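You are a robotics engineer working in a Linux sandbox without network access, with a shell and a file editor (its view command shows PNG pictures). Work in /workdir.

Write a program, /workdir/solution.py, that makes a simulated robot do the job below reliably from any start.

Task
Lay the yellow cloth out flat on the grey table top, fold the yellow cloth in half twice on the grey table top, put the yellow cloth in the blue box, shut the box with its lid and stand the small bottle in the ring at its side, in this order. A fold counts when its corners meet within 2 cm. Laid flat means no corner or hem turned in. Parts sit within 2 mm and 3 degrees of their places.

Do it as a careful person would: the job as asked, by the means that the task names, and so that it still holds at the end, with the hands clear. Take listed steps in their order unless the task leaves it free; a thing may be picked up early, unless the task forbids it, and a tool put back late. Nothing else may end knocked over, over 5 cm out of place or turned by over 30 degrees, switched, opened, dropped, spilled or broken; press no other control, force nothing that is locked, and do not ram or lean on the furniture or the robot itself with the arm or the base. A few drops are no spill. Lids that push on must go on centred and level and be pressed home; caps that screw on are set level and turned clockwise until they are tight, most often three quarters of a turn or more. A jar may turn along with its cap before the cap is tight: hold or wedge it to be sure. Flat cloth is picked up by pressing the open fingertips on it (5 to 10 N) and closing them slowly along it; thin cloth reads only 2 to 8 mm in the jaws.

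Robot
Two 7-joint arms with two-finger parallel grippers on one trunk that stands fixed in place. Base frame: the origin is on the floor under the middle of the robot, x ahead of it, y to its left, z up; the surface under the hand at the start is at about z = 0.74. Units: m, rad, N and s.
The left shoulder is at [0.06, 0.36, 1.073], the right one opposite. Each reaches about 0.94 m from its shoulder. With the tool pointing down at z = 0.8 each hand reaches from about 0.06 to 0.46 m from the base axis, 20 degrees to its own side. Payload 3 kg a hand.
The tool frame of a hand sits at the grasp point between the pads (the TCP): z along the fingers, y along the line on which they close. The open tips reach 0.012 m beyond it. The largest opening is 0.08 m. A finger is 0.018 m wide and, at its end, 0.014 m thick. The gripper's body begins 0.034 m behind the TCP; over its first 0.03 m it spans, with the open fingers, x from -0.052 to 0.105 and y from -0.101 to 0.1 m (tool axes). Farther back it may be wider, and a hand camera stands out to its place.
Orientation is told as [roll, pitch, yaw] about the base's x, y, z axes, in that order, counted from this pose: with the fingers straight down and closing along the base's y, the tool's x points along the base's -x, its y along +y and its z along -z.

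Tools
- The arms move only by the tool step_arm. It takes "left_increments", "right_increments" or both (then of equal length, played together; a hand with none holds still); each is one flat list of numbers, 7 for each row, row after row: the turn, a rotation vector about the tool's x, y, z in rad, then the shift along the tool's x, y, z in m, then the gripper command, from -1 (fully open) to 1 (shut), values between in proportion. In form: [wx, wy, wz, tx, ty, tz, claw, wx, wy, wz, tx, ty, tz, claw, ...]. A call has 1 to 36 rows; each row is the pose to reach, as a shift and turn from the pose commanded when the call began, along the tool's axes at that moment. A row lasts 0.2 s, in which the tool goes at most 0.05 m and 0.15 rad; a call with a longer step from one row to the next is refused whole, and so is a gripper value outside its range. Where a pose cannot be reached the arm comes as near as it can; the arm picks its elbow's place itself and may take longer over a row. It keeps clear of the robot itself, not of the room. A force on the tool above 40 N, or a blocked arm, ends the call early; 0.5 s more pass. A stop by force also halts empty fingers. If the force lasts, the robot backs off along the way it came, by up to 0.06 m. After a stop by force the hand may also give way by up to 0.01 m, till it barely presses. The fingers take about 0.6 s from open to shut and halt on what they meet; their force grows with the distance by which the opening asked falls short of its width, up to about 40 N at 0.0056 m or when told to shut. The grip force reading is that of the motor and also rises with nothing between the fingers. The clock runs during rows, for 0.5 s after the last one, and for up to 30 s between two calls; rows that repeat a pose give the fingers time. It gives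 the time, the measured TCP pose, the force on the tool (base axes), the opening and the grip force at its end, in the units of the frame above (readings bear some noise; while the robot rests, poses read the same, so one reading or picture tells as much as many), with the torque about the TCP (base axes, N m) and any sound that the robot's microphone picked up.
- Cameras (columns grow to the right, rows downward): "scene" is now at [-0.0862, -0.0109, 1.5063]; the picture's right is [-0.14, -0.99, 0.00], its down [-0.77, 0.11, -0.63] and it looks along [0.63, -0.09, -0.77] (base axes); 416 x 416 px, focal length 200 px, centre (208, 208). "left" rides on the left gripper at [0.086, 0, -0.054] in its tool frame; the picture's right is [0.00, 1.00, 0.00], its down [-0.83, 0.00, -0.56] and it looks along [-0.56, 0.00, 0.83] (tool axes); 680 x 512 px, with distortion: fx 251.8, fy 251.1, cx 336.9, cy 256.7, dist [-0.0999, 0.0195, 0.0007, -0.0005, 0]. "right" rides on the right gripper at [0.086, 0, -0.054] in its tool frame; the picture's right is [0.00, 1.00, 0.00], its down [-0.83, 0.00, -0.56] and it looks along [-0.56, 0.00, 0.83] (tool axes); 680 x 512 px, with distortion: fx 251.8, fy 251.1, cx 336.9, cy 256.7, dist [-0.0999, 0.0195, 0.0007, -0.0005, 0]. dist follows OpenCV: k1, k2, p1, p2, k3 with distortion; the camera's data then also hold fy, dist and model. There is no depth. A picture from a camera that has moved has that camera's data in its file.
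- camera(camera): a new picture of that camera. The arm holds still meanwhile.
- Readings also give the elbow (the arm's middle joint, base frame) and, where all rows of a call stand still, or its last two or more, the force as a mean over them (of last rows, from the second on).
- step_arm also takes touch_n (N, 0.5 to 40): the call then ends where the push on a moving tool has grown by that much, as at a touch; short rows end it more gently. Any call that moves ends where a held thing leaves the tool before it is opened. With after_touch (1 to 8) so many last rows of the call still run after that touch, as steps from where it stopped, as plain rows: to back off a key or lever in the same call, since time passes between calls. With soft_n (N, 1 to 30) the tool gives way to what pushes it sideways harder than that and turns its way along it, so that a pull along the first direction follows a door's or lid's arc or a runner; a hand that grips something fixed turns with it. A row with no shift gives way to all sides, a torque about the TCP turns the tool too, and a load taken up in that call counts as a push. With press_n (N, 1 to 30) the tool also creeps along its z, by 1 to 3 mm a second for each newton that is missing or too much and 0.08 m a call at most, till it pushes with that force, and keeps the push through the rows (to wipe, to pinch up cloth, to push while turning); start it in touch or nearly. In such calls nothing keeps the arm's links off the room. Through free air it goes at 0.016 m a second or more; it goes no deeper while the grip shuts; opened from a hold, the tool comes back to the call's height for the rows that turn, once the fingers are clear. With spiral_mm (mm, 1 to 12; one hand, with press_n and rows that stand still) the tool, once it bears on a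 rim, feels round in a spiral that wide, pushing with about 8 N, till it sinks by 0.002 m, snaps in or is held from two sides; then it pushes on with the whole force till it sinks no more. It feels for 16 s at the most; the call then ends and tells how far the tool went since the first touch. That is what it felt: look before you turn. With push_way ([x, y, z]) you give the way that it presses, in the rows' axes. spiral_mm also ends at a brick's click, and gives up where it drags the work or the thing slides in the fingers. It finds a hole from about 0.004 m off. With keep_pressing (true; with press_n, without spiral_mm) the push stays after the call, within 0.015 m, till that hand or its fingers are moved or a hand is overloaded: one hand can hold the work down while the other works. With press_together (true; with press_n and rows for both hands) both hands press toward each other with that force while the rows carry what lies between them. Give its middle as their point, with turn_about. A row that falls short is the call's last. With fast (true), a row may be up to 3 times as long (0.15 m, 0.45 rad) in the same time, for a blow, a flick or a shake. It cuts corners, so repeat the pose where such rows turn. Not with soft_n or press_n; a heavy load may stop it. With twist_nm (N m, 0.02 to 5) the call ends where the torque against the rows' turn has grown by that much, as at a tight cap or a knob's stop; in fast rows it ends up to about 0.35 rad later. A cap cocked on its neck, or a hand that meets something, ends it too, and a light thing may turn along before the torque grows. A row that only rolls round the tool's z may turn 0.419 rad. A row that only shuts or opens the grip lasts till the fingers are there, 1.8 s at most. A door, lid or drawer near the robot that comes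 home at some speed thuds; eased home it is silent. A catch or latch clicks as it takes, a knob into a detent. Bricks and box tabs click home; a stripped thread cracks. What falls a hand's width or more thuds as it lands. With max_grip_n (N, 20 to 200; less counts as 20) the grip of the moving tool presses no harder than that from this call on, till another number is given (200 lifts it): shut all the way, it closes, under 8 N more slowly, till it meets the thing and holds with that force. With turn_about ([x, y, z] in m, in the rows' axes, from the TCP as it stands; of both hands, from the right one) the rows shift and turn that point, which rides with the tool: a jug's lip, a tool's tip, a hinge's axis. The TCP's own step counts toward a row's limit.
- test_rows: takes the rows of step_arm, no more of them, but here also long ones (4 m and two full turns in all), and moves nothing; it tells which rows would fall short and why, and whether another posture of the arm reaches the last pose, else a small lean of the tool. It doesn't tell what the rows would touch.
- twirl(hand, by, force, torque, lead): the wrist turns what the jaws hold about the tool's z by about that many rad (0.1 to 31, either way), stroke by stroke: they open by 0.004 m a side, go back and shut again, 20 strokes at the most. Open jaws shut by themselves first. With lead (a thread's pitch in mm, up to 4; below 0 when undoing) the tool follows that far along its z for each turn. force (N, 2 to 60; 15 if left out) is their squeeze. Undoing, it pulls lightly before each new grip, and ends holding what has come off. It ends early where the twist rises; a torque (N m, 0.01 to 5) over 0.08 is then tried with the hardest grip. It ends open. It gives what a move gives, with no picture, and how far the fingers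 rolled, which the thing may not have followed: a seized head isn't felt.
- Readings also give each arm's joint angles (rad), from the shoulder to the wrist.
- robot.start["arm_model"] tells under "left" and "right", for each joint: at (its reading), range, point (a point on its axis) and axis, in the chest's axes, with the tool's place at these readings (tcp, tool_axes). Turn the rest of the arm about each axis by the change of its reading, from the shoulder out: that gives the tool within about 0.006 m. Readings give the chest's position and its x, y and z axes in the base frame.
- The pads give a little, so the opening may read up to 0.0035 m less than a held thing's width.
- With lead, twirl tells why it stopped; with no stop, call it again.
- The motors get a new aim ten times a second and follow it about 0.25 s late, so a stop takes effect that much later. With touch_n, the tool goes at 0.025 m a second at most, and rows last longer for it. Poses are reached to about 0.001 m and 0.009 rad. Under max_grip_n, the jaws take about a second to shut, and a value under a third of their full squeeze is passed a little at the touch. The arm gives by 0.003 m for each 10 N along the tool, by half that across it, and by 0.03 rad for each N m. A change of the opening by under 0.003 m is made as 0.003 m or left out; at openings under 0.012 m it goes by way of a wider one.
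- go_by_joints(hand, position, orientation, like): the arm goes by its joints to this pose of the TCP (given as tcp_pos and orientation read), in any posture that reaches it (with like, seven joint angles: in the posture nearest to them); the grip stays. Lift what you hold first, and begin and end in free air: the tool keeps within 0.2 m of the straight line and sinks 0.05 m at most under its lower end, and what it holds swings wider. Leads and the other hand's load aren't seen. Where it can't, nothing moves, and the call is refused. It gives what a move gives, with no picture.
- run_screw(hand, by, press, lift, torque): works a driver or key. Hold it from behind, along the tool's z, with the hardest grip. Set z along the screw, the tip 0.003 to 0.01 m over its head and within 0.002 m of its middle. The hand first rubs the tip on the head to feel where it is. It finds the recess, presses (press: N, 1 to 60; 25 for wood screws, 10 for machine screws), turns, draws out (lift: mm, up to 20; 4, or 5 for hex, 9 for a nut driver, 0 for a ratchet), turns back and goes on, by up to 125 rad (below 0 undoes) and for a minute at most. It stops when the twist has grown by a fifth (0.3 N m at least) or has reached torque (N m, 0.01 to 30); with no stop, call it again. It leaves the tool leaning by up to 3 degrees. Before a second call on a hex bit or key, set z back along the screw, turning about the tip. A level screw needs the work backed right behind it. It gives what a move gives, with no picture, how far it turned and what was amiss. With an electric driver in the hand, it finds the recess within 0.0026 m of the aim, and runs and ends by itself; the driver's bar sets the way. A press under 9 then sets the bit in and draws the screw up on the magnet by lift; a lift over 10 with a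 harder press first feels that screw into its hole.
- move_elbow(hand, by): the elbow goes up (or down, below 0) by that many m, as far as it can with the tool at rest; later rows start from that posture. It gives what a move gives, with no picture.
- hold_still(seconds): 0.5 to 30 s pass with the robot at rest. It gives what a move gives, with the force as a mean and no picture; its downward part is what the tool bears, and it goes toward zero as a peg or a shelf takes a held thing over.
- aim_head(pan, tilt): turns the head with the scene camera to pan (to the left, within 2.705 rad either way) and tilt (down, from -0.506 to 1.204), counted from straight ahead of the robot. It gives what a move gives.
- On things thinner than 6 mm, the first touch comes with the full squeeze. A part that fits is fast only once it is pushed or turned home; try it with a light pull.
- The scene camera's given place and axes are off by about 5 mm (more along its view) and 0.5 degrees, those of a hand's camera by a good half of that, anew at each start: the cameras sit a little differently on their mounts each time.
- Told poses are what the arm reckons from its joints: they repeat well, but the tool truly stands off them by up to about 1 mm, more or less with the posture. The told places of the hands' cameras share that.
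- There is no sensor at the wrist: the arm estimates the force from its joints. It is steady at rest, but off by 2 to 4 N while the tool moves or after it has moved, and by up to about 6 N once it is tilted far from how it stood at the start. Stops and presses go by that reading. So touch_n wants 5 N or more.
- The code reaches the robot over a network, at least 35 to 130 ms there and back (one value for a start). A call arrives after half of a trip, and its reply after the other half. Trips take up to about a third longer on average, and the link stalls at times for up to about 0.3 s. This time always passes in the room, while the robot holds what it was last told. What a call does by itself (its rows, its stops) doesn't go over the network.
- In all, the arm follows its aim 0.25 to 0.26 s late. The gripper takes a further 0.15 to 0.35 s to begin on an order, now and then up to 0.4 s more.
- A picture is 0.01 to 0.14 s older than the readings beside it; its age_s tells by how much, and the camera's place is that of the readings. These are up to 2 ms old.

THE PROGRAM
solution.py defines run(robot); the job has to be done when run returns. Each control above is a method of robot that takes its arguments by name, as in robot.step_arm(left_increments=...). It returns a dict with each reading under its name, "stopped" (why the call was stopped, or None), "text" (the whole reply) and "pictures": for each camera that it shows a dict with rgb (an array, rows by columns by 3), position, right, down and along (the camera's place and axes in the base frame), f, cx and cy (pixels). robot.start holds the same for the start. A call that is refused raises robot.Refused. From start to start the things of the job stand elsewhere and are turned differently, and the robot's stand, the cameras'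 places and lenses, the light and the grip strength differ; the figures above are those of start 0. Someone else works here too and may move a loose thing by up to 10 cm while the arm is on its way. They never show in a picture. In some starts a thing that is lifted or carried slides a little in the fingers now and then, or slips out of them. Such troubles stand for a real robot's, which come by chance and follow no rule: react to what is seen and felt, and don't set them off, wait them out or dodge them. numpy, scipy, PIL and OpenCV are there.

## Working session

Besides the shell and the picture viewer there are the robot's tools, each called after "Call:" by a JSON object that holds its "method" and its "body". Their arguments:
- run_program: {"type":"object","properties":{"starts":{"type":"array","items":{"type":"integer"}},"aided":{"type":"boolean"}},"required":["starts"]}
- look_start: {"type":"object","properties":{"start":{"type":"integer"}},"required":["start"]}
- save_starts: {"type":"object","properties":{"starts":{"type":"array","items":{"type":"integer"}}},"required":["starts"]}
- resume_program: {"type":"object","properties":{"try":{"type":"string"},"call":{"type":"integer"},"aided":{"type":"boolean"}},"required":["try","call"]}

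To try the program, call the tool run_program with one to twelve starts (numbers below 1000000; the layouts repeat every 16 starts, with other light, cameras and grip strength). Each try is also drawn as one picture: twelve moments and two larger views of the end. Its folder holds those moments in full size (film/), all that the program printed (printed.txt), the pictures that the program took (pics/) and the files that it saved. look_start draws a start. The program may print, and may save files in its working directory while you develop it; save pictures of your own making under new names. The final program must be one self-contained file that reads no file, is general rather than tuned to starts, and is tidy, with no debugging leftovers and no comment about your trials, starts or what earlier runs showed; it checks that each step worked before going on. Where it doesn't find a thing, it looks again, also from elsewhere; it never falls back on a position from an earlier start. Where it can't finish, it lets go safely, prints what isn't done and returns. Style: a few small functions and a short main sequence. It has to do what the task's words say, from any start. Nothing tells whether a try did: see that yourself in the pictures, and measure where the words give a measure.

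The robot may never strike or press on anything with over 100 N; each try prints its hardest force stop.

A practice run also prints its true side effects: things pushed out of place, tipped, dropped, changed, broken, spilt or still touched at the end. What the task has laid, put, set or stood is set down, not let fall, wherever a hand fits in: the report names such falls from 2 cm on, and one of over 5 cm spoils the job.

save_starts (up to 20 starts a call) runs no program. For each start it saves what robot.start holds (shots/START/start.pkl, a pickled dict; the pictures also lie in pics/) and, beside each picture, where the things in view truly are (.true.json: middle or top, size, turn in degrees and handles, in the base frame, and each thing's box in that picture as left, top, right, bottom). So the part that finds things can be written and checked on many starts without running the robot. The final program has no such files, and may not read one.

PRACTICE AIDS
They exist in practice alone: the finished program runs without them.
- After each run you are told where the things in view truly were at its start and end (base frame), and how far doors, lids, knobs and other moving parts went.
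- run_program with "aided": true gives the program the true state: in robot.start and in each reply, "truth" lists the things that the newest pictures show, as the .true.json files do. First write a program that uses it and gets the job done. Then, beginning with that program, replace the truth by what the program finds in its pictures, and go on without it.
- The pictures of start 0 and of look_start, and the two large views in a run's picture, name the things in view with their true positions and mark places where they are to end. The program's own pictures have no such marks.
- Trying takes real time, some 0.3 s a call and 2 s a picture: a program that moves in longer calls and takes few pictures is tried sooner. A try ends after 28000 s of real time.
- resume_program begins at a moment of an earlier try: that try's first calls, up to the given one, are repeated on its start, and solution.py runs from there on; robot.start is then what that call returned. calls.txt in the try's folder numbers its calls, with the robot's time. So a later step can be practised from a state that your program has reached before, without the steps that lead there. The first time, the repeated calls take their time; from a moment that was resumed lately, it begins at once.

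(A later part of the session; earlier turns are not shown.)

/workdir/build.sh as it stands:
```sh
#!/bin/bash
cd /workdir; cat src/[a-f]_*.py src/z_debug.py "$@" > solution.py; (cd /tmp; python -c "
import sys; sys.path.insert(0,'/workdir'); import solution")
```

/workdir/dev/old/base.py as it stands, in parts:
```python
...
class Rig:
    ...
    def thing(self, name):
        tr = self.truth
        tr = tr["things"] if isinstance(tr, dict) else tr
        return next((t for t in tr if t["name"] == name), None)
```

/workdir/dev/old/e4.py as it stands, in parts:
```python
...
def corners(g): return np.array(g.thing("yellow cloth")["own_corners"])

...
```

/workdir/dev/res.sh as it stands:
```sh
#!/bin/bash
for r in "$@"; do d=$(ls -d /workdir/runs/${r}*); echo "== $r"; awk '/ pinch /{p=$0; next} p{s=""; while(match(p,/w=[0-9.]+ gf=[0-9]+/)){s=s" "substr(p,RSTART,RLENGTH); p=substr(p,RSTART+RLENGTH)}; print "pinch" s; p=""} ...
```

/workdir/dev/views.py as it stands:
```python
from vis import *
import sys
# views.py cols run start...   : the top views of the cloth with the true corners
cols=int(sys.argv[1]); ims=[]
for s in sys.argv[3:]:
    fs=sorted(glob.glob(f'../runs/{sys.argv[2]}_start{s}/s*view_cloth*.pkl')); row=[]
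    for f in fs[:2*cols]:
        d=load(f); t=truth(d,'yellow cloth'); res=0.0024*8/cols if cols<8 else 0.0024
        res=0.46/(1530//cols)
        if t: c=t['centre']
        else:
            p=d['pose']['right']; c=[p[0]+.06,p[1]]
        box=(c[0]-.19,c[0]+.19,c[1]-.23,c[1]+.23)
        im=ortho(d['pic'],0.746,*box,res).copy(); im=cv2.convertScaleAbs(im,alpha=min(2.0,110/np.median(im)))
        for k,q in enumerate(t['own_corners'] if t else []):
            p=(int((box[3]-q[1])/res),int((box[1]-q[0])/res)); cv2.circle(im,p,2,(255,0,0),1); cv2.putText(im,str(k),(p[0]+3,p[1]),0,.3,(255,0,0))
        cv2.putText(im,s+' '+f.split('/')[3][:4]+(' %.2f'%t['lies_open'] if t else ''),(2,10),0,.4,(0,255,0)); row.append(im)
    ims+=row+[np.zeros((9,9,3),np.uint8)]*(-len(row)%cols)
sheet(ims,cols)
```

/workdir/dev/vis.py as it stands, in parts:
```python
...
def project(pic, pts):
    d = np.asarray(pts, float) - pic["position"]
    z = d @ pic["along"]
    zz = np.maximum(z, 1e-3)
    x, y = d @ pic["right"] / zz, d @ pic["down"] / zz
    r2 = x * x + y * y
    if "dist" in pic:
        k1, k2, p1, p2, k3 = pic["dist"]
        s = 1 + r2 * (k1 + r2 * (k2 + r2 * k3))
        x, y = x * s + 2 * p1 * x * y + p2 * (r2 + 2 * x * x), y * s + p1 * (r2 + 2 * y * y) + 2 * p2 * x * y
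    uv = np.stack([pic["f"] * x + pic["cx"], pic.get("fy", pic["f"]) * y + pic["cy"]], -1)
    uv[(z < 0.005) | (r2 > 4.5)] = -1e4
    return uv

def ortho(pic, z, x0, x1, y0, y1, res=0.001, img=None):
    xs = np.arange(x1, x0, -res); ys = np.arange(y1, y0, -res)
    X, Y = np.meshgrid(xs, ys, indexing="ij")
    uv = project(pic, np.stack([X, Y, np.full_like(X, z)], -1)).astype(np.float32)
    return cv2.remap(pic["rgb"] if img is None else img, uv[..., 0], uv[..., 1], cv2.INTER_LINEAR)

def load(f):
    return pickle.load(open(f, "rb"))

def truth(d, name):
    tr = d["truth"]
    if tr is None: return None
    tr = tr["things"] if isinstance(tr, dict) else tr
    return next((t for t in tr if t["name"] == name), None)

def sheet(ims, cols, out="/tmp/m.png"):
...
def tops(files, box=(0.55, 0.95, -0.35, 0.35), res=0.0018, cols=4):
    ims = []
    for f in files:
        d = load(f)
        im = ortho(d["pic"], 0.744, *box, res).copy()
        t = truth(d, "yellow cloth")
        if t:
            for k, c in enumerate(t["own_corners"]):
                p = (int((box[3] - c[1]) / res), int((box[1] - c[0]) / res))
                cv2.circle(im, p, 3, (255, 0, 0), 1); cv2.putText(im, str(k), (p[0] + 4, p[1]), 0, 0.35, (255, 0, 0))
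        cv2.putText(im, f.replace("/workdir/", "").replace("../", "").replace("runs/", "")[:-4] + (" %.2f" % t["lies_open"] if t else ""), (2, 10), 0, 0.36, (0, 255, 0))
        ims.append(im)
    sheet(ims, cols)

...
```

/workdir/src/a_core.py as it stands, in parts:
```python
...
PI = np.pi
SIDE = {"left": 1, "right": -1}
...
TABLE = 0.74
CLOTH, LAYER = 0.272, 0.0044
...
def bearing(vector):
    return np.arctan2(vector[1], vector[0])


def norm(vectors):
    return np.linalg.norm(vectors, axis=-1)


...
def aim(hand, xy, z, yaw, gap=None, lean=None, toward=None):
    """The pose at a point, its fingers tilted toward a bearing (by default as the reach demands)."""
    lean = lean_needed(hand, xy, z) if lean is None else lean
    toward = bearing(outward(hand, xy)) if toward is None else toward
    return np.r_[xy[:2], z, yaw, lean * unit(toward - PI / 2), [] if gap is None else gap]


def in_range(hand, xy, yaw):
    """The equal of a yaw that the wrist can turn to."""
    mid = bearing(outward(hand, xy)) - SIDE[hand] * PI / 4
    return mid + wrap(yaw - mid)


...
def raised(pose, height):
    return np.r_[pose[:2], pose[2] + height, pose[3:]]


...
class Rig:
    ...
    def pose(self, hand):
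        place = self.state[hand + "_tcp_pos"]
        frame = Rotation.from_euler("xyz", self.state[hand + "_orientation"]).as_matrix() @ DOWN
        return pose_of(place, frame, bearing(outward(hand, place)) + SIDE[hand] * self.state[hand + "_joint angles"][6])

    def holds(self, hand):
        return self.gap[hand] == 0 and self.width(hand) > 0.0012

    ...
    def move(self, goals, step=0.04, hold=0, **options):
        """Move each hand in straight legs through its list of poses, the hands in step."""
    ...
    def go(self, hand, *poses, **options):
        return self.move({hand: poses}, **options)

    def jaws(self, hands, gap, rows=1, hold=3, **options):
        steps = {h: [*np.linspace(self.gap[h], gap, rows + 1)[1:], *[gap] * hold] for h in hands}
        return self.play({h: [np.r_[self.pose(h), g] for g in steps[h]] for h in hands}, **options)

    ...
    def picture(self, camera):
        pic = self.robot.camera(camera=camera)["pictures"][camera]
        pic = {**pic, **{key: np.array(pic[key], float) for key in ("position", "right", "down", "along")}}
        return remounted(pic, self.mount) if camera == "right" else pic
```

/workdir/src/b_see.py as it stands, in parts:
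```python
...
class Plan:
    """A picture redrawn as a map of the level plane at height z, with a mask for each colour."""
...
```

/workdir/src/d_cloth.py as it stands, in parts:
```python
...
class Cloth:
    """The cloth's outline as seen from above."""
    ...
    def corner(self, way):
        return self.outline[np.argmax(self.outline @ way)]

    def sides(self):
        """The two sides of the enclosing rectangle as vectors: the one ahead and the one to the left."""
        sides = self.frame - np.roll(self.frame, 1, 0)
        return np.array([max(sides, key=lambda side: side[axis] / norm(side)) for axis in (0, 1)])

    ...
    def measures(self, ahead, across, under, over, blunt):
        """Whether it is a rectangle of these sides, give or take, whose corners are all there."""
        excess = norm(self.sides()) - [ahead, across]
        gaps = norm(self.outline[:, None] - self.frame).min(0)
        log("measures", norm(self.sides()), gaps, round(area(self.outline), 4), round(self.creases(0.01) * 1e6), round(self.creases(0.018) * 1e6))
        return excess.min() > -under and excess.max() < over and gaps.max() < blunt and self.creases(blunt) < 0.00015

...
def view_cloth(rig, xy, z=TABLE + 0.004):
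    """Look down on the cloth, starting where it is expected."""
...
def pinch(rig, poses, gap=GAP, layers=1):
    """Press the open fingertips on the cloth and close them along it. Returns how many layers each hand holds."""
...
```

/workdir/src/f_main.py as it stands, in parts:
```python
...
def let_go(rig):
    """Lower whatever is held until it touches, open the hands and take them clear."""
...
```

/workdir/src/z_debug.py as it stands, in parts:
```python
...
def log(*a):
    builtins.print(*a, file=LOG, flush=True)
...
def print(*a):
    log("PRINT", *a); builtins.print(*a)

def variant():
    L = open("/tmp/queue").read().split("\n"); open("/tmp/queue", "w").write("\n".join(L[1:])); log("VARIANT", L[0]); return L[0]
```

Call:
{"method": "resume_program", "body": {"try": "060_start7", "call": 116, "aided": true}}

```text
start 7: the program ran to its end; ended at 295 s after 39 calls; force stops 0; side effects: none; picture: runs/066_start7/film.png
truly, at the start (base frame, m): yellow cloth middle [0.542, -0.427, 0.755], its own corners [[0.513, -0.442, 0.743], [0.546, -0.55, 0.745], [0.654, -0.518, 0.743], [0.613, -0.342, 0.743]], 46% lying open; grey table top top [0.597, -0.203, 0.74], turned 90.0 degrees; cloth box top [0.365, -0.699, 0.744], turned -85.0 degrees; blue box middle [0.367, -0.717, 0.762], turned -85.0 degrees; blue lid middle [0.641, -0.644, 0.757], turned -12.0 degrees; small bottle middle [0.575, -0.817, 0.787], turned 84.0 degrees; folded orange t-shirt middle [0.449, -0.165, 0.771], turned -89.0 degrees; folded orange t-shirt middle [0.452, -0.16, 0.75], turned -91.0 degrees; orange t-shirt middle [0.474, 0.234, 0.766], its own corners (two of the hem, then the upper outer ends) [[0.492, 0.227, 0.741], [0.458, 0.285, 0.741],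 [0.436, 0.321, 0.745], [0.54, 0.161, 0.741]], the middle of its top edge [0.474, 0.349, 0.741], 24% lying open
truly, at the end (base frame, m): yellow cloth middle [0.688, 0.009, 0.753], its own corners [[0.734, 0.091, 0.745], [0.754, 0.078, 0.761], [0.729, 0.08, 0.743], [0.74, 0.078, 0.745]], 28% lying open; grey table top top [0.597, -0.203, 0.74], turned 90.0 degrees; blue box middle [0.367, -0.717, 0.762], turned -85.0 degrees; blue lid middle [0.641, -0.644, 0.757], turned -12.0 degrees; orange t-shirt middle [0.474, 0.234, 0.766], its own corners (two of the hem, then the upper outer ends) [[0.492, 0.227, 0.741], [0.458, 0.285, 0.741], [0.436, 0.321, 0.745], [0.54, 0.161, 0.741]], the middle of its top edge [0.474, 0.349, 0.741], 24% lying open; folded orange t-shirt middle [0.441, -0.165, 0.771], turned -87.0 degrees; folded orange t-shirt middle [0.443, -0.16, 0.75], turned -89.0 degrees
```

```bash
cd /workdir; dev/res.sh 066; cd dev; python views.py 5 066 7 >/dev/null; cat e19.py | head -20
```

```text
== 066
ERR pack [7 14 5] [20 -13 22] [0 0 3] [11 -5 5] at [742. -2.] max 30.0
VARIANT [(press, {}), (press, dict(y=0.02, n=5)), (press, dict(y=-0.04, n=2, by=0.06)), (pull, {})]
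ERR pressed [6 14 5] [22 -15 22] [0 0 3] [11 -5 5] at [743. -2.] max 33.0
measures [0.1547 0.1523] [0.0108 0.0132 0.0238 0.0208] 0.0212 911 148
ERR after [6 14 5] [21 -15 22] [0 0 3] [11 -5 5] at [743. -2.] max 33.0
ERR pressed [7 15 11] [21 -17 21] [0 0 3] [11 -5 5] at [743. -2.] max 35.0
measures [0.1547 0.1524] [0.0107 0.013 0.0236 0.02 ] 0.0213 991 174
ERR after [6 14 5] [22 -15 21] [0 0 3] [11 -5 5] at [743. -2.] max 33.0
ERR pressed [5 15 5] [24 -12 21] [0 0 3] [11 -4 5] at [736. 56.] max 33.0
measures [0.155 0.1516] [0.0187 0.0105 0.0147 0.0243] 0.0212 807 130
ERR after [5 15 5] [24 -11 21] [0 0 3] [11 -4 5] at [736. 56.] max 32.0
pinch w=0.0079 gf=12
ERR moved [6 11 6] [26 -11 18] [0 0 3] [11 -2 5] at [729. 80.] max 30.0
measures [0.1605 0.1455] [0.0166 0.0112 0.0142 0.0178] 0.0207 590 2
ERR after [5 11 5] [25 -2 21] [0 0 3] [11 -2 5] at [729. 80.] max 25.0
def halve(rig, cloth, way, holds, layers, gap=0.06, off=0.0, lean=0.0, z_end=0.775, sweep=0.04, k=1.0, wide=0.0, clear=0.01, back=-0.06):
    along = np.array([-way[1], way[0]])
    def poses(*places, wide=wide):
        return {h: [aim(h, cloth.centre + hold * (1 + wide) + on * way, z, in_range(h, cloth.centre, bearing(-hold) if norm(hold) else bearing(along) ), None, t, bearing(-way))
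                    for on, z, t in places] for h, hold in holds.items()}
    pinch(rig, {h: p[0] for h, p in poses((off, TABLE + 0.016, 0), wide=0).items()}, gap, layers)
    length = CLOTH / 2 - gap / 2
    top = TABLE + 0.03 + length + clear
    rig.move(poses((off, 0.82, 0), (back, top, 0)), step=0.015, hold=3)
    path = drape(length)
    rig.move(poses(*[(back + 0.02 + k * on, max(z, z_end), lean * min(1, on / 0.06)) for on, z in path]), step=0.015)
    rig.jaws(holds, 0.04, hold=2)
    end = back + 0.02 + k * length
    rig.move(poses((end + sweep, z_end + 0.002, lean), (end + sweep + 0.02, z_end + 0.06, lean)), step=0.02)

def accordion(rig, cloth, near, gap=0.04, inset=0.024, end=0.03, press=5):
    ahead, left = cloth.sides() / norm(cloth.sides())[:, None]
    poses = {h: aim(h, cloth.corner(SIDE[h] * left - ahead) - 0.014 * SIDE[h] * left + inset * ahead, TABLE, -SIDE[h] * PI / 2 + bearing(ahead), lean=0) for h in SIDE}
    pinch(rig, poses, gap)
    carry_spread(rig, [(near + 0.08, 0.87), (near + 0.08, 1.05)], step=0.03)
```

```bash
cd /workdir/dev && cat > packs.py <<'EOF'
from vis import *
import sys
# packs.py cols files... : magnified top views of the cloth with true corners
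ims=[]
for f in sys.argv[2:]:
    d=load(f); t=truth(d,'yellow cloth'); c=t['centre']; res=0.0007
    box=(c[0]-.11,c[0]+.11,c[1]-.11,c[1]+.11); im=ortho(d['pic'],0.755,*box,res).copy()
    im=cv2.convertScaleAbs(im,alpha=min(2.0,130/np.median(im)))
    for k,q in enumerate(t['own_corners']):
        e=d['pic']['position']; q=np.array(q); q=e+(q-e)*(0.755-e[2])/(q[2]-e[2])
        p=(int((box[3]-q[1])/res),int((box[1]-q[0])/res)); cv2.circle(im,p,2,(255,0,0),1); cv2.putText(im,str(k),(p[0]+3,p[1]),0,.35,(255,0,0))
    cv2.putText(im,'/'.join(f.split('/')[-2:])[:16],(2,12),0,.42,(0,255,0)); ims.append(im)
sheet(ims,int(sys.argv[1]))
EOF
python packs.py 4 $(ls ../runs/066_start7/*view_cloth.pkl | sed -n '1p;4p;5p') ../runs/027_start7/s011*.pkl
```

```text
(no output)
```

View /tmp/m.png

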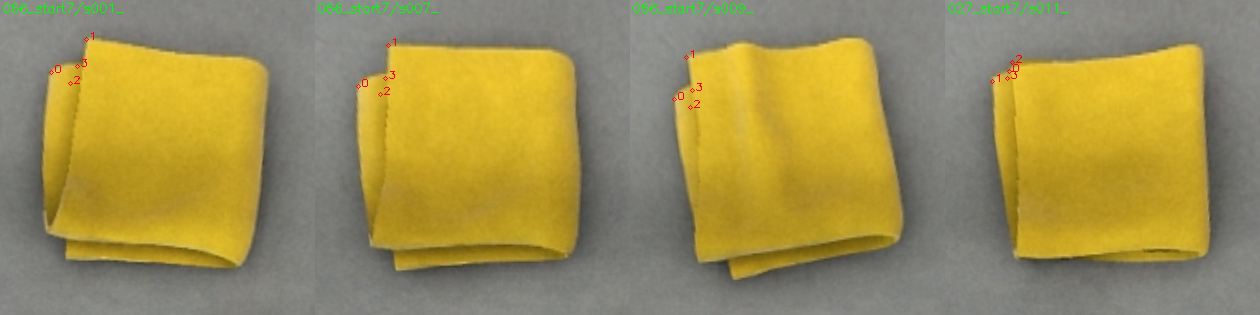

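```bash
cd /workdir && cat > dev/e26.py <<'EOF'
def err(g, tag):
    c = np.array(g.thing("yellow cloth")["own_corners"]) * 1000
    if tag == 1: log("ERR1 T-B right", (c[0] - c[1]).round(), "left", (c[3] - c[2]).round())
    else: log("ERR2 Ttop Btop Bbot Tbot", *(c - [*c[2, :2], 740]).round().astype(int), "max", norm(c[:, None, :2] - c[:, :2]).max().round())

def fold(rig, cloth, way, holds, layers, gap, inset, end, z, wide=0.045, sweep=0.06, shift=(0, 0), back=0.04, top=0.85):
    def poses(corners, *places):
        return {h: [aim(h, corners[h] + holds[h] + on * way, z, in_range(h, corners[h], bearing(holds[h]) + PI * (layers - 1))) for on, z in places]
                for h in holds}
    outer = {h: -hold / norm(hold) for h, hold in holds.items()}
    start = {h: cloth.corner(outer[h] - way) for h in holds}
    pinch(rig, {h: path[0] for h, path in poses(start, (inset, TABLE + 0.016)).items()}, gap, layers)
    rig.move(poses(start, (inset, 0.81), (inset - back, top + 0.012), (inset + 0.025, top)), step=0.022)
    goal = {h: Cloth(Plan(rig.picture(h, "side"), TABLE + 0.004 * layers, start[h] + 0.18 * way, 0.06, 0.001)).corner(outer[h] + way) + shift
            for h in holds}
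    log("FOLD", start, goal)
    rig.move(poses(goal, (end - 0.015, 0.812), (end, z)), step=0.02)
    rig.jaws(holds, wide, hold=2)
    rig.move(poses(goal, (end + sweep, z + 0.002), (end + sweep, z + 0.05)), step=0.02)

def run(robot):
    g = Rig(robot); V, W = eval(variant()); near = 0.568
    c = view_cloth(g, np.array([0.73, 0]))
    ahead, left = c.sides() / norm(c.sides())[:, None]
    fold(g, c, ahead, {h: -0.014 * SIDE[h] * left for h in SIDE}, 1, **{**dict(gap=0.034, inset=0.022, end=-0.052, z=0.774), **V})
    c = view_cloth(g, np.array([0.7, 0]), 0.75); c.measures(CLOTH, CLOTH, 0, 0, 0); err(g, 1)
    ahead, left = c.sides() / norm(c.sides())[:, None]
    fold(g, c, left, {"right": -W.pop("hold", 0.045) * ahead}, 2, **{**dict(gap=0.044, inset=0.027, end=-0.058, z=0.784, wide=0.045), **W})
    c = view_cloth(g, c.centre, 0.758); c.measures(CLOTH, CLOTH, 0, 0, 0); err(g, 2)
EOF
./build.sh dev/e26.py; cat > /tmp/queue <<'EOF'
dict(shift=(0, 0.012)), dict()
dict(shift=(0, 0.0)), dict()
dict(shift=(0, 0.018), sweep=0.055, z=0.777), dict(hold=0.06)
EOF
```

```text
(no output)
```

Call:
{"method": "resume_program", "body": {"try": "015_start7", "call": 84, "aided": true}}

```text
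start 7: the program ran to its end; ended at 232 s after 29 calls; force stops 0; side effects: none; picture: runs/067_start7/film.png
truly, at the start (base frame, m): yellow cloth middle [0.542, -0.427, 0.755], its own corners [[0.513, -0.442, 0.743], [0.546, -0.55, 0.745], [0.654, -0.518, 0.743], [0.613, -0.342, 0.743]], 46% lying open; grey table top top [0.597, -0.203, 0.74], turned 90.0 degrees; cloth box top [0.365, -0.699, 0.744], turned -85.0 degrees; blue box middle [0.367, -0.717, 0.762], turned -85.0 degrees; blue lid middle [0.641, -0.644, 0.757], turned -12.0 degrees; small bottle middle [0.575, -0.817, 0.787], turned 84.0 degrees; folded orange t-shirt middle [0.449, -0.165, 0.771], turned -89.0 degrees; folded orange t-shirt middle [0.452, -0.16, 0.75], turned -91.0 degrees; orange t-shirt middle [0.474, 0.234, 0.766], its own corners (two of the hem, then the upper outer ends) [[0.492, 0.227, 0.741], [0.458, 0.285, 0.741], [0.436, 0.321, 0.745], [0.54, 0.161, 0.741]], the middle of its top edge [0.474, 0.349, 0.741], 24% lying open
truly, at the end (base frame, m): yellow cloth middle [0.718, -0.024, 0.755], its own corners [[0.774, -0.034, 0.772], [0.799, 0.019, 0.79], [0.786, 0.039, 0.749], [0.785, 0.027, 0.743]], 26% lying open; grey table top top [0.597, -0.203, 0.74], turned 90.0 degrees; blue box middle [0.367, -0.717, 0.762], turned -85.0 degrees; blue lid middle [0.641, -0.644, 0.757], turned -12.0 degrees; orange t-shirt middle [0.474, 0.234, 0.766], its own corners (two of the hem, then the upper outer ends) [[0.492, 0.227, 0.741], [0.458, 0.285, 0.741], [0.436, 0.321, 0.745], [0.54, 0.161, 0.741]], the middle of its top edge [0.474, 0.349, 0.741], 24% lying open; folded orange t-shirt middle [0.441, -0.165, 0.771], turned -87.0 degrees;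 folded orange t-shirt middle [0.443, -0.16, 0.75], turned -89.0 degrees
```

Call:
{"method": "resume_program", "body": {"try": "015_start7", "call": 84, "aided": true}}

```text
start 7: the program ran to its end; ended at 232 s after 29 calls; force stops 0; side effects: none; picture: runs/068_start7/film.png
truly, at the start (base frame, m): yellow cloth middle [0.542, -0.427, 0.755], its own corners [[0.513, -0.442, 0.743], [0.546, -0.55, 0.745], [0.654, -0.518, 0.743], [0.613, -0.342, 0.743]], 46% lying open; grey table top top [0.597, -0.203, 0.74], turned 90.0 degrees; cloth box top [0.365, -0.699, 0.744], turned -85.0 degrees; blue box middle [0.367, -0.717, 0.762], turned -85.0 degrees; blue lid middle [0.641, -0.644, 0.757], turned -12.0 degrees; small bottle middle [0.575, -0.817, 0.787], turned 84.0 degrees; folded orange t-shirt middle [0.449, -0.165, 0.771], turned -89.0 degrees; folded orange t-shirt middle [0.452, -0.16, 0.75], turned -91.0 degrees; orange t-shirt middle [0.474, 0.234, 0.766], its own corners (two of the hem, then the upper outer ends) [[0.492, 0.227, 0.741], [0.458, 0.285, 0.741], [0.436, 0.321, 0.745], [0.54, 0.161, 0.741]], the middle of its top edge [0.474, 0.349, 0.741], 24% lying open
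truly, at the end (base frame, m): yellow cloth middle [0.71, -0.033, 0.753], its own corners [[0.789, 0.006, 0.758], [0.792, 0.03, 0.749], [0.782, 0.022, 0.746], [0.771, 0.031, 0.743]], 28% lying open; grey table top top [0.597, -0.203, 0.74], turned 90.0 degrees; blue box middle [0.367, -0.717, 0.762], turned -85.0 degrees; blue lid middle [0.641, -0.644, 0.757], turned -12.0 degrees; orange t-shirt middle [0.474, 0.234, 0.766], its own corners (two of the hem, then the upper outer ends) [[0.492, 0.227, 0.741], [0.458, 0.285, 0.741], [0.436, 0.321, 0.745], [0.54, 0.161, 0.741]], the middle of its top edge [0.474, 0.349, 0.741], 24% lying open; folded orange t-shirt middle [0.441, -0.165, 0.771], turned -87.0 degrees; folded orange t-shirt middle [0.443, -0.16, 0.75], turned -89.0 degrees
```

Call:
{"method": "resume_program", "body": {"try": "015_start7", "call": 84, "aided": true}}

```text
start 7: the program ran to its end; ended at 231 s after 29 calls; force stops 0; side effects: none; picture: runs/069_start7/film.png
truly, at the start (base frame, m): yellow cloth middle [0.542, -0.427, 0.755], its own corners [[0.513, -0.442, 0.743], [0.546, -0.55, 0.745], [0.654, -0.518, 0.743], [0.613, -0.342, 0.743]], 46% lying open; grey table top top [0.597, -0.203, 0.74], turned 90.0 degrees; cloth box top [0.365, -0.699, 0.744], turned -85.0 degrees; blue box middle [0.367, -0.717, 0.762], turned -85.0 degrees; blue lid middle [0.641, -0.644, 0.757], turned -12.0 degrees; small bottle middle [0.575, -0.817, 0.787], turned 84.0 degrees; folded orange t-shirt middle [0.449, -0.165, 0.771], turned -89.0 degrees; folded orange t-shirt middle [0.452, -0.16, 0.75], turned -91.0 degrees; orange t-shirt middle [0.474, 0.234, 0.766], its own corners (two of the hem, then the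 upper outer ends) [[0.492, 0.227, 0.741], [0.458, 0.285, 0.741], [0.436, 0.321, 0.745], [0.54, 0.161, 0.741]], the middle of its top edge [0.474, 0.349, 0.741], 24% lying open
truly, at the end (base frame, m): yellow cloth middle [0.706, -0.035, 0.755], its own corners [[0.757, -0.057, 0.772], [0.782, -0.033, 0.782], [0.779, 0.032, 0.746], [0.776, 0.017, 0.743]], 24% lying open; grey table top top [0.597, -0.203, 0.74], turned 90.0 degrees; blue box middle [0.367, -0.717, 0.762], turned -85.0 degrees; blue lid middle [0.641, -0.644, 0.757], turned -12.0 degrees; orange t-shirt middle [0.474, 0.234, 0.766], its own corners (two of the hem, then the upper outer ends) [[0.492, 0.227, 0.741], [0.458, 0.285, 0.741], [0.436, 0.321, 0.745], [0.54, 0.161, 0.741]], the middle of its top edge [0.474, 0.349, 0.741], 24% lying open; folded orange t-shirt middle [0.441, -0.165, 0.771], turned -87.0 degrees; folded orange t-shirt middle [0.443, -0.16, 0.75], turned -89.0 degrees
```

```bash
cd /workdir; dev/res.sh 067 068 069; cd dev; python packs.py 3 $(for r in 067 068 069; do ls ../runs/${r}_start7/*view_cloth.pkl | tail -1; done)
```

```text
== 067
VARIANT dict(shift=(0, 0.012)), dict()
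pinch w=0.0043 gf=16 w=0.0047 gf=16
measures [0.1435 0.2856] [0.0065 0.0038 0.0139 0.0027] 0.0391 81 0
ERR1 T-B right [-24. -15. 2.] left [1. -12. -11.]
pinch w=0.0079 gf=22
measures [0.1763 0.1317] [0.0096 0.0295 0.0123 0.0085] 0.0189 4135 2837
ERR2 Ttop Btop Bbot Tbot [-12 -73 32] [13 -20 50] [0 0 9] [-1 -12 3] max 74.0
== 068
VARIANT dict(shift=(0, 0.0)), dict()
pinch w=0.004 gf=25 w=0.0043 gf=25
measures [0.1428 0.2854] [0.0068 0.0079 0.0092 0.0055] 0.0383 0 0
ERR1 T-B right [-6. 1. -5.] left [-12. 9. -5.]
pinch w=0.0085 gf=22
measures [0.1552 0.146 ] [0.0112 0.0051 0.0099 0.0152] 0.021 1584 605
ERR2 Ttop Btop Bbot Tbot [7 -16 18] [10 8 9] [0 0 6] [-11 9 3] max 31.0
== 069
VARIANT dict(shift=(0, 0.018), sweep=0.055, z=0.777), dict(hold=0.06)
pinch w=0.004 gf=25 w=0.0043 gf=25
measures [0.1453 0.2895] [0.0083 0.0066 0.0201 0.0066] 0.0394 222 4
ERR1 T-B right [-30. -22. 4.] left [-3. -15. -2.]
pinch w=0.0085 gf=26
measures [0.1658 0.1309] [0.0076 0.0252 0.0293 0.0089] 0.0184 3592 2970
ERR2 Ttop Btop Bbot Tbot [-22 -89 32] [3 -65 42] [0 0 6] [-3 -15 3] max 92.0
```

View /tmp/m.png

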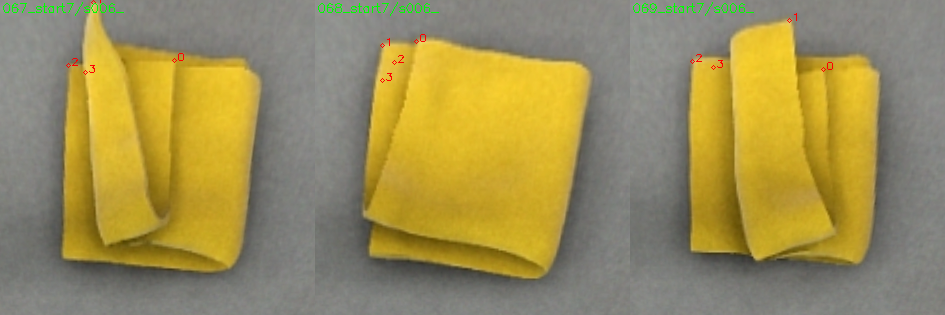

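```bash
cd /workdir && cat > dev/e27.py <<'EOF'
def err(g, tag):
    c = np.array(g.thing("yellow cloth")["own_corners"]) * 1000
    if tag == 1: log("ERR1 T-B right", (c[0] - c[1]).round(), "left", (c[3] - c[2]).round())
    else: log("ERR2", tag, *(c - [*c[2:, :2].mean(0), 740]).round().astype(int), "max", norm(c[:, None, :2] - c[:, :2]).max().round(), "at", c[2, :2])

def frame(cloth):
    return cloth.sides() / norm(cloth.sides())[:, None]

def flip(rig, cloth, gap=0.044, inset=0.027, end=-0.06, z=0.784, wide=0.045, sweep=0.06, hold=0.05, dx=-0.008, back=0.04):
    ahead, way = frame(cloth); h = "right"
    def poses(corner, *places):
        return [aim(h, corner - hold * ahead + on * way, z, bearing(ahead), *gap) for on, z, *gap in places]
    start = cloth.corner(ahead - way)
    pinch(rig, {h: poses(start, (inset, TABLE + 0.016))[0]}, gap, 2)
    rig.go(h, *poses(start, (inset, 0.81), (inset - back, 0.862), (inset + 0.025, 0.85)), step=0.022)
    goal = Cloth(Plan(rig.picture(h, "mid"), TABLE + 0.006, start + 0.18 * way, 0.06, 0.001)).corner(ahead + way) + dx * ahead
    rig.go(h, *poses(goal, (end - 0.015, 0.812), (end, z)), step=0.02)
    rig.jaws([h], 0.02, hold=2)
    rig.go(h, *poses(goal, (end + 0.02, z, wide), (end + sweep, z), (end + sweep + 0.01, z + 0.05)), step=0.012)

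def pull(rig, cloth, x=0.025, y=0.06, by=(0, 0.03), gap=0.034, press=0, rise=0.003):
    ahead, left = frame(cloth); h = "right"; xy = cloth.corner(ahead + left) - x * ahead - y * left
    pinch(rig, {h: aim(h, xy, TABLE + 0.025, bearing(ahead))}, gap, 4)
    rig.go(h, rig.pose(h) + np.r_[by[0] * ahead + by[1] * left, rise, 0, 0, 0], step=0.01)
    rig.picture(h, "side"); err(rig, "moved")
    if press:
        rig.jaws([h], 0, hold=5, press_n=press)
        rig.go(h, np.r_[rig.pose(h) + np.r_[0.013 * left, 0, 0, 0, 0], gap], step=0.003, hold=2, press_n=press)
        rig.go(h, raised(rig.pose(h), 0.06), step=0.03)
    else:
        rig.jaws([h], 0.02, hold=2)
        rig.go(h, np.r_[rig.pose(h) + np.r_[0.02 * left, 0, 0, 0, 0], 0.05], np.r_[rig.pose(h) + np.r_[0.03 * left, 0.05, 0, 0, 0], 0.05], step=0.012)

def run(robot):
    g = Rig(robot); V, Ws = eval(variant()); near = 0.568
    c = view_cloth(g, np.array([0.7, 0]), 0.75); err(g, 1)
    flip(g, c, **V)
    c = view_cloth(g, c.centre - [0, 0.05], 0.758); c.measures(CLOTH, CLOTH, 0, 0, 0); err(g, "flipped")
    for W in Ws:
        try: pull(g, c, **W)
        except Failed as e: print(e); let_go(g)
        c = view_cloth(g, c.centre, 0.758); c.measures(CLOTH, CLOTH, 0, 0, 0); err(g, "pulled")
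EOF
./build.sh dev/e27.py; cat > /tmp/queue <<'EOF'
dict(), [dict(), dict()]
dict(hold=0.065, dx=-0.012), [dict(by=(-0.012, 0.03), press=3), dict(by=(-0.012, 0.03))]
dict(hold=0.035, dx=-0.012, z=0.779, back=0.02), [dict(by=(-0.012, 0.03), rise=0.015), dict(by=(0, 0.03), press=3)]
EOF
```

```text
(no output)
```

Call:
{"method": "resume_program", "body": {"try": "052_start7", "call": 98, "aided": true}}

```text
start 7: the program ran to its end; ended at 279 s after 39 calls; force stops 0; side effects: none; picture: runs/070_start7/film.png
truly, at the start (base frame, m): yellow cloth middle [0.542, -0.427, 0.755], its own corners [[0.513, -0.442, 0.743], [0.546, -0.55, 0.745], [0.654, -0.518, 0.743], [0.613, -0.342, 0.743]], 46% lying open; grey table top top [0.597, -0.203, 0.74], turned 90.0 degrees; cloth box top [0.365, -0.699, 0.744], turned -85.0 degrees; blue box middle [0.367, -0.717, 0.762], turned -85.0 degrees; blue lid middle [0.641, -0.644, 0.757], turned -12.0 degrees; small bottle middle [0.575, -0.817, 0.787], turned 84.0 degrees; folded orange t-shirt middle [0.449, -0.165, 0.771], turned -89.0 degrees; folded orange t-shirt middle [0.452, -0.16, 0.75], turned -91.0 degrees; orange t-shirt middle [0.474, 0.234, 0.766], its own corners (two of the hem, then the upper outer ends) [[0.492, 0.227, 0.741], [0.458, 0.285, 0.741], [0.436, 0.321, 0.745], [0.54, 0.161, 0.741]], the middle of its top edge [0.474, 0.349, 0.741], 24% lying open
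truly, at the end (base frame, m): yellow cloth middle [0.684, -0.027, 0.753], its own corners [[0.718, 0.061, 0.752], [0.733, 0.046, 0.763], [0.724, 0.055, 0.743], [0.736, 0.053, 0.745]], 27% lying open; grey table top top [0.597, -0.203, 0.74], turned 90.0 degrees; blue box middle [0.367, -0.717, 0.762], turned -85.0 degrees; blue lid middle [0.641, -0.644, 0.757], turned -12.0 degrees; small bottle middle [0.575, -0.817, 0.787], turned 84.0 degrees; orange t-shirt middle [0.474, 0.234, 0.766], its own corners (two of the hem, then the upper outer ends) [[0.492, 0.227, 0.741], [0.458, 0.285, 0.741], [0.436, 0.321, 0.745], [0.54, 0.161, 0.741]], the middle of its top edge [0.474, 0.349, 0.741], 24% lying open; folded orange t-shirt middle [0.441, -0.165, 0.771], turned -87.0 degrees; folded orange t-shirt middle [0.443, -0.16, 0.75], turned -89.0 degrees
```

Call:
{"method": "resume_program", "body": {"try": "052_start7", "call": 98, "aided": true}}

```text
start 7: the program ran to its end; ended at 284 s after 40 calls; force stops 0; side effects: none; picture: runs/071_start7/film.png
truly, at the start (base frame, m): yellow cloth middle [0.542, -0.427, 0.755], its own corners [[0.513, -0.442, 0.743], [0.546, -0.55, 0.745], [0.654, -0.518, 0.743], [0.613, -0.342, 0.743]], 46% lying open; grey table top top [0.597, -0.203, 0.74], turned 90.0 degrees; cloth box top [0.365, -0.699, 0.744], turned -85.0 degrees; blue box middle [0.367, -0.717, 0.762], turned -85.0 degrees; blue lid middle [0.641, -0.644, 0.757], turned -12.0 degrees; small bottle middle [0.575, -0.817, 0.787], turned 84.0 degrees; folded orange t-shirt middle [0.449, -0.165, 0.771], turned -89.0 degrees; folded orange t-shirt middle [0.452, -0.16, 0.75], turned -91.0 degrees; orange t-shirt middle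 [0.474, 0.234, 0.766], its own corners (two of the hem, then the upper outer ends) [[0.492, 0.227, 0.741], [0.458, 0.285, 0.741], [0.436, 0.321, 0.745], [0.54, 0.161, 0.741]], the middle of its top edge [0.474, 0.349, 0.741], 24% lying open
truly, at the end (base frame, m): yellow cloth middle [0.653, -0.027, 0.753], its own corners [[0.664, 0.062, 0.751], [0.675, 0.059, 0.762], [0.678, 0.062, 0.743], [0.689, 0.062, 0.745]], 28% lying open; grey table top top [0.597, -0.203, 0.74], turned 90.0 degrees; blue box middle [0.367, -0.717, 0.762], turned -85.0 degrees; blue lid middle [0.641, -0.644, 0.757], turned -12.0 degrees; small bottle middle [0.575, -0.817, 0.787], turned 84.0 degrees; orange t-shirt middle [0.474, 0.234, 0.766], its own corners (two of the hem, then the upper outer ends) [[0.492, 0.227, 0.741], [0.458, 0.285, 0.741], [0.436, 0.321, 0.745], [0.54, 0.161, 0.741]], the middle of its top edge [0.474, 0.349, 0.741], 24% lying open; folded orange t-shirt middle [0.441, -0.165, 0.771], turned -87.0 degrees; folded orange t-shirt middle [0.443, -0.16, 0.75], turned -89.0 degrees
```

Call:
{"method": "resume_program", "body": {"try": "052_start7", "call": 98, "aided": true}}

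```text
start 7: the program ran to its end; ended at 284 s after 40 calls; force stops 0; side effects: none; picture: runs/072_start7/film.png
truly, at the start (base frame, m): yellow cloth middle [0.542, -0.427, 0.755], its own corners [[0.513, -0.442, 0.743], [0.546, -0.55, 0.745], [0.654, -0.518, 0.743], [0.613, -0.342, 0.743]], 46% lying open; grey table top top [0.597, -0.203, 0.74], turned 90.0 degrees; cloth box top [0.365, -0.699, 0.744], turned -85.0 degrees; blue box middle [0.367, -0.717, 0.762], turned -85.0 degrees; blue lid middle [0.641, -0.644, 0.757], turned -12.0 degrees; small bottle middle [0.575, -0.817, 0.787], turned 84.0 degrees; folded orange t-shirt middle [0.449, -0.165, 0.771], turned -89.0 degrees; folded orange t-shirt middle [0.452, -0.16, 0.75], turned -91.0 degrees; orange t-shirt middle [0.474, 0.234, 0.766], its own corners (two of the hem, then the upper outer ends) [[0.492, 0.227, 0.741], [0.458, 0.285, 0.741], [0.436, 0.321, 0.745], [0.54, 0.161, 0.741]], the middle of its top edge [0.474, 0.349, 0.741], 24% lying open
truly, at the end (base frame, m): yellow cloth middle [0.691, 0.024, 0.753], its own corners [[0.703, 0.119, 0.75], [0.711, 0.108, 0.762], [0.715, 0.115, 0.743], [0.727, 0.115, 0.745]], 27% lying open; grey table top top [0.597, -0.203, 0.74], turned 90.0 degrees; blue box middle [0.367, -0.717, 0.762], turned -85.0 degrees; blue lid middle [0.641, -0.644, 0.757], turned -12.0 degrees; orange t-shirt middle [0.474, 0.234, 0.766], its own corners (two of the hem, then the upper outer ends) [[0.492, 0.227, 0.741], [0.458, 0.285, 0.741], [0.436, 0.321, 0.745], [0.54, 0.161, 0.741]], the middle of its top edge [0.474, 0.349, 0.741], 24% lying open; folded orange t-shirt middle [0.441, -0.165, 0.771], turned -87.0 degrees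; folded orange t-shirt middle [0.443, -0.16, 0.75], turned -89.0 degrees
```

```bash
cd /workdir; dev/res.sh 070 071 072 | grep -v -e measures -e ERR1; cd dev; python packs.py 3 $(for r in 070 071 072; do ls ../runs/${r}_start7/*view_cloth.pkl | tail -3; done)
```

```text
== 070
VARIANT dict(), [dict(), dict()]
pinch w=0.0085 gf=25
ERR2 flipped [-10 12 12] [2 -12 23] [-6 2 3] [6 -2 5] max 25.0 at [741. 2.]
pinch w=0.0041 gf=25
ERR2 moved [-12 10 12] [0 -15 27] [-6 2 3] [6 -2 5] max 27.0 at [736. 29.]
ERR2 pulled [-11 10 12] [1 -11 23] [-6 2 3] [6 -2 5] max 24.0 at [735. 29.]
pinch w=0.0043 gf=26
ERR2 moved [-12 8 12] [4 -17 27] [-6 1 3] [6 -1 5] max 30.0 at [725. 54.]
ERR2 pulled [-12 7 12] [3 -8 23] [-6 1 3] [6 -1 5] max 21.0 at [724. 55.]
== 071
VARIANT dict(hold=0.065, dx=-0.012), [dict(by=(-0.012, 0.03), press=3), dict(by=(-0.012, 0.03))]
pinch w=0.0085 gf=25
ERR2 flipped [-19 12 8] [-6 -6 22] [-5 2 3] [5 -2 5] max 28.0 at [733. 1.]
pinch w=0.0043 gf=26
ERR2 moved [-20 8 9] [-4 -18 22] [-6 2 3] [6 -2 5] max 31.0 at [715. 24.]
ERR2 pulled [-21 8 8] [-7 -2 22] [-6 2 3] [6 -2 5] max 29.0 at [713. 33.]
pinch w=0.0081 gf=17
ERR2 moved [-18 1 12] [-4 -8 23] [-6 0 3] [6 0 5] max 24.0 at [686. 54.]
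ERR2 pulled [-20 0 11] [-8 -3 22] [-6 0 3] [6 0 5] max 25.0 at [678. 62.]
== 072
VARIANT dict(hold=0.035, dx=-0.012, z=0.779, back=0.02), [dict(by=(-0.012, 0.03), rise=0.015), dict(by=(0, 0.03), press=3)]
pinch w=0.0085 gf=24
ERR2 flipped [-14 10 11] [-2 -12 22] [-6 2 3] [6 -2 5] max 25.0 at [746. 66.]
pinch w=0.0041 gf=26
ERR2 moved [-15 9 11] [-10 -13 25] [-6 2 3] [6 -2 5] max 24.0 at [740. 76.]
ERR2 pulled [-15 9 10] [-8 -9 22] [-6 2 3] [6 -2 5] max 24.0 at [740. 76.]
pinch w=0.0041 gf=25
ERR2 moved [-17 4 11] [-14 -20 21] [-6 0 3] [6 0 5] max 28.0 at [719. 105.]
ERR2 pulled [-18 4 10] [-10 -7 22] [-6 0 3] [6 0 5] max 24.0 at [715. 115.]
```

View /tmp/m.png

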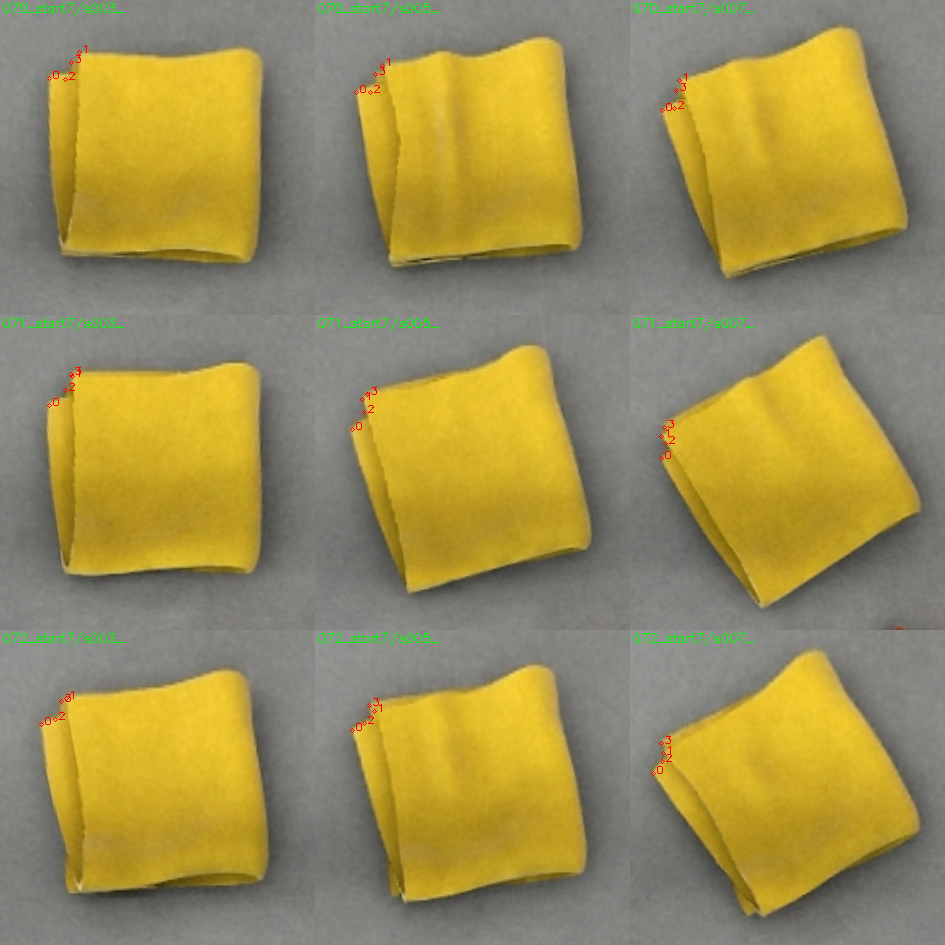

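```bash
cd /workdir && cat > dev/e28.py <<'EOF'
def err(g, tag):
    c = np.array(g.thing("yellow cloth")["own_corners"]) * 1000
    if tag == 0:
        d = c[:, :2] - c[:, :2].mean(0)
        g.order = [int(np.argmax(d @ w)) for w in ([-1, -1], [1, -1], [1, 1], [-1, 1])]; return
    c = c[g.order]
    if tag == 1: log("ERR1 T-B right", (c[0] - c[1]).round(), "left", (c[3] - c[2]).round())
    else: log("ERR2 Ttop Btop Bbot Tbot", *(c - [*c[2:, :2].mean(0), 740]).round().astype(int), "max", norm(c[:, None, :2] - c[:, :2]).max().round())

def fold(rig, cloth, way, holds, layers, gap, inset, end, z, wide=0.045, sweep=0.06, shift=(0, 0), back=0.04, top=0.85):
    def poses(corners, *places):
        return {h: [aim(h, corners[h] + holds[h] + on * way, z, in_range(h, corners[h], bearing(holds[h]) + PI * (layers - 1)), *gap) for on, z, *gap in places]
                for h in holds}
    outer = {h: -hold / norm(hold) for h, hold in holds.items()}
    start = {h: cloth.corner(outer[h] - way) for h in holds}
    pinch(rig, {h: path[0] for h, path in poses(start, (inset, TABLE + 0.016)).items()}, gap, layers)
    rig.move(poses(start, (inset, 0.81), (inset - back, top + 0.012), (inset + 0.025, top)), step=0.022)
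    goal = {h: Cloth(Plan(rig.picture(h, "mid"), TABLE + 0.004 * layers, start[h] + 0.18 * way, 0.06, 0.001)).corner(outer[h] + way) + shift
            for h in holds}
    log("FOLD", start, goal)
    rig.move(poses(goal, (end - 0.015, 0.812), (end, z)), step=0.02)
    rig.jaws(holds, 0.02, hold=2)
    rig.move(poses(goal, (end + 0.02, z, wide), (end + sweep, z), (end + sweep + 0.01, z + 0.05)), step=0.012)

def run(robot):
    g = Rig(robot); V, W = eval(variant())
    c = view_cloth(g, np.array([0.73, 0])); err(g, 0)
    ahead, left = c.sides() / norm(c.sides())[:, None]
    fold(g, c, ahead, {h: -0.014 * SIDE[h] * left for h in SIDE}, 1, **{**dict(gap=0.034, inset=0.022, end=-0.062, z=0.774, shift=(0, 0.007)), **V})
    c = view_cloth(g, np.array([0.7, 0]), 0.75); c.measures(CLOTH, CLOTH, 0, 0, 0); err(g, 1)
    ahead, left = c.sides() / norm(c.sides())[:, None]
    fold(g, c, left, {"right": -W.pop("hold", 0.055) * ahead}, 2, **{**dict(gap=0.044, inset=0.027, end=-0.06, z=0.783, shift=(-0.005, 0)), **W})
    c = view_cloth(g, c.centre, 0.758); c.measures(CLOTH, CLOTH, 0, 0, 0); err(g, 2)
EOF
./build.sh dev/e28.py; cat > /tmp/queue <<'EOF'
dict(), dict()
dict(sweep=0.05, end=-0.058, shift=(0, 0.006)), dict(hold=0.06)
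dict(z=0.778, shift=(0, 0.008)), dict(gap=0.04, inset=0.027)
EOF
```

```text
(no output)
```

Call:
{"method": "resume_program", "body": {"try": "015_start7", "call": 84, "aided": true}}

```text
start 7: the program ran to its end; ended at 233 s after 29 calls; force stops 0; side effects: none; picture: runs/073_start7/film.png
truly, at the start (base frame, m): yellow cloth middle [0.542, -0.427, 0.755], its own corners [[0.513, -0.442, 0.743], [0.546, -0.55, 0.745], [0.654, -0.518, 0.743], [0.613, -0.342, 0.743]], 46% lying open; grey table top top [0.597, -0.203, 0.74], turned 90.0 degrees; cloth box top [0.365, -0.699, 0.744], turned -85.0 degrees; blue box middle [0.367, -0.717, 0.762], turned -85.0 degrees; blue lid middle [0.641, -0.644, 0.757], turned -12.0 degrees; small bottle middle [0.575, -0.817, 0.787], turned 84.0 degrees; folded orange t-shirt middle [0.449, -0.165, 0.771], turned -89.0 degrees; folded orange t-shirt middle [0.452, -0.16, 0.75], turned -91.0 degrees; orange t-shirt middle [0.474, 0.234, 0.766], its own corners (two of the hem, then the upper outer ends) [[0.492, 0.227, 0.741], [0.458, 0.285, 0.741], [0.436, 0.321, 0.745], [0.54, 0.161, 0.741]], the middle of its top edge [0.474, 0.349, 0.741], 24% lying open
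truly, at the end (base frame, m): yellow cloth middle [0.691, -0.026, 0.752], its own corners [[0.758, 0.035, 0.757], [0.755, 0.053, 0.743], [0.759, 0.029, 0.749], [0.765, 0.024, 0.743]], 29% lying open; grey table top top [0.597, -0.203, 0.74], turned 90.0 degrees; blue box middle [0.367, -0.717, 0.762], turned -85.0 degrees; blue lid middle [0.641, -0.644, 0.757], turned -12.0 degrees; orange t-shirt middle [0.474, 0.234, 0.766], its own corners (two of the hem, then the upper outer ends) [[0.492, 0.227, 0.741], [0.458, 0.285, 0.741], [0.436, 0.321, 0.745], [0.54, 0.161, 0.741]], the middle of its top edge [0.474, 0.349, 0.741], 24% lying open; folded orange t-shirt middle [0.441, -0.165, 0.771], turned -87.0 degrees; folded orange t-shirt middle [0.443, -0.16, 0.75], turned -89.0 degrees
```

Call:
{"method": "resume_program", "body": {"try": "015_start7", "call": 84, "aided": true}}

```text
start 7: the program ran to its end; ended at 234 s after 29 calls; force stops 0; side effects: none; picture: runs/074_start7/film.png
truly, at the start (base frame, m): yellow cloth middle [0.542, -0.427, 0.755], its own corners [[0.513, -0.442, 0.743], [0.546, -0.55, 0.745], [0.654, -0.518, 0.743], [0.613, -0.342, 0.743]], 46% lying open; grey table top top [0.597, -0.203, 0.74], turned 90.0 degrees; cloth box top [0.365, -0.699, 0.744], turned -85.0 degrees; blue box middle [0.367, -0.717, 0.762], turned -85.0 degrees; blue lid middle [0.641, -0.644, 0.757], turned -12.0 degrees; small bottle middle [0.575, -0.817, 0.787], turned 84.0 degrees; folded orange t-shirt middle [0.449, -0.165, 0.771], turned -89.0 degrees; folded orange t-shirt middle [0.452, -0.16, 0.75], turned -91.0 degrees; orange t-shirt middle [0.474, 0.234, 0.766], its own corners (two of the hem, then the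 upper outer ends) [[0.492, 0.227, 0.741], [0.458, 0.285, 0.741], [0.436, 0.321, 0.745], [0.54, 0.161, 0.741]], the middle of its top edge [0.474, 0.349, 0.741], 24% lying open
truly, at the end (base frame, m): yellow cloth middle [0.708, -0.022, 0.752], its own corners [[0.779, 0.034, 0.761], [0.778, 0.05, 0.751], [0.772, 0.039, 0.748], [0.773, 0.038, 0.743]], 28% lying open; grey table top top [0.597, -0.203, 0.74], turned 90.0 degrees; blue box middle [0.367, -0.717, 0.762], turned -85.0 degrees; blue lid middle [0.641, -0.644, 0.757], turned -12.0 degrees; orange t-shirt middle [0.474, 0.234, 0.766], its own corners (two of the hem, then the upper outer ends) [[0.492, 0.227, 0.741], [0.458, 0.285, 0.741], [0.436, 0.321, 0.745], [0.54, 0.161, 0.741]], the middle of its top edge [0.474, 0.349, 0.741], 24% lying open; folded orange t-shirt middle [0.441, -0.165, 0.771], turned -87.0 degrees; folded orange t-shirt middle [0.443, -0.16, 0.75], turned -89.0 degrees
```

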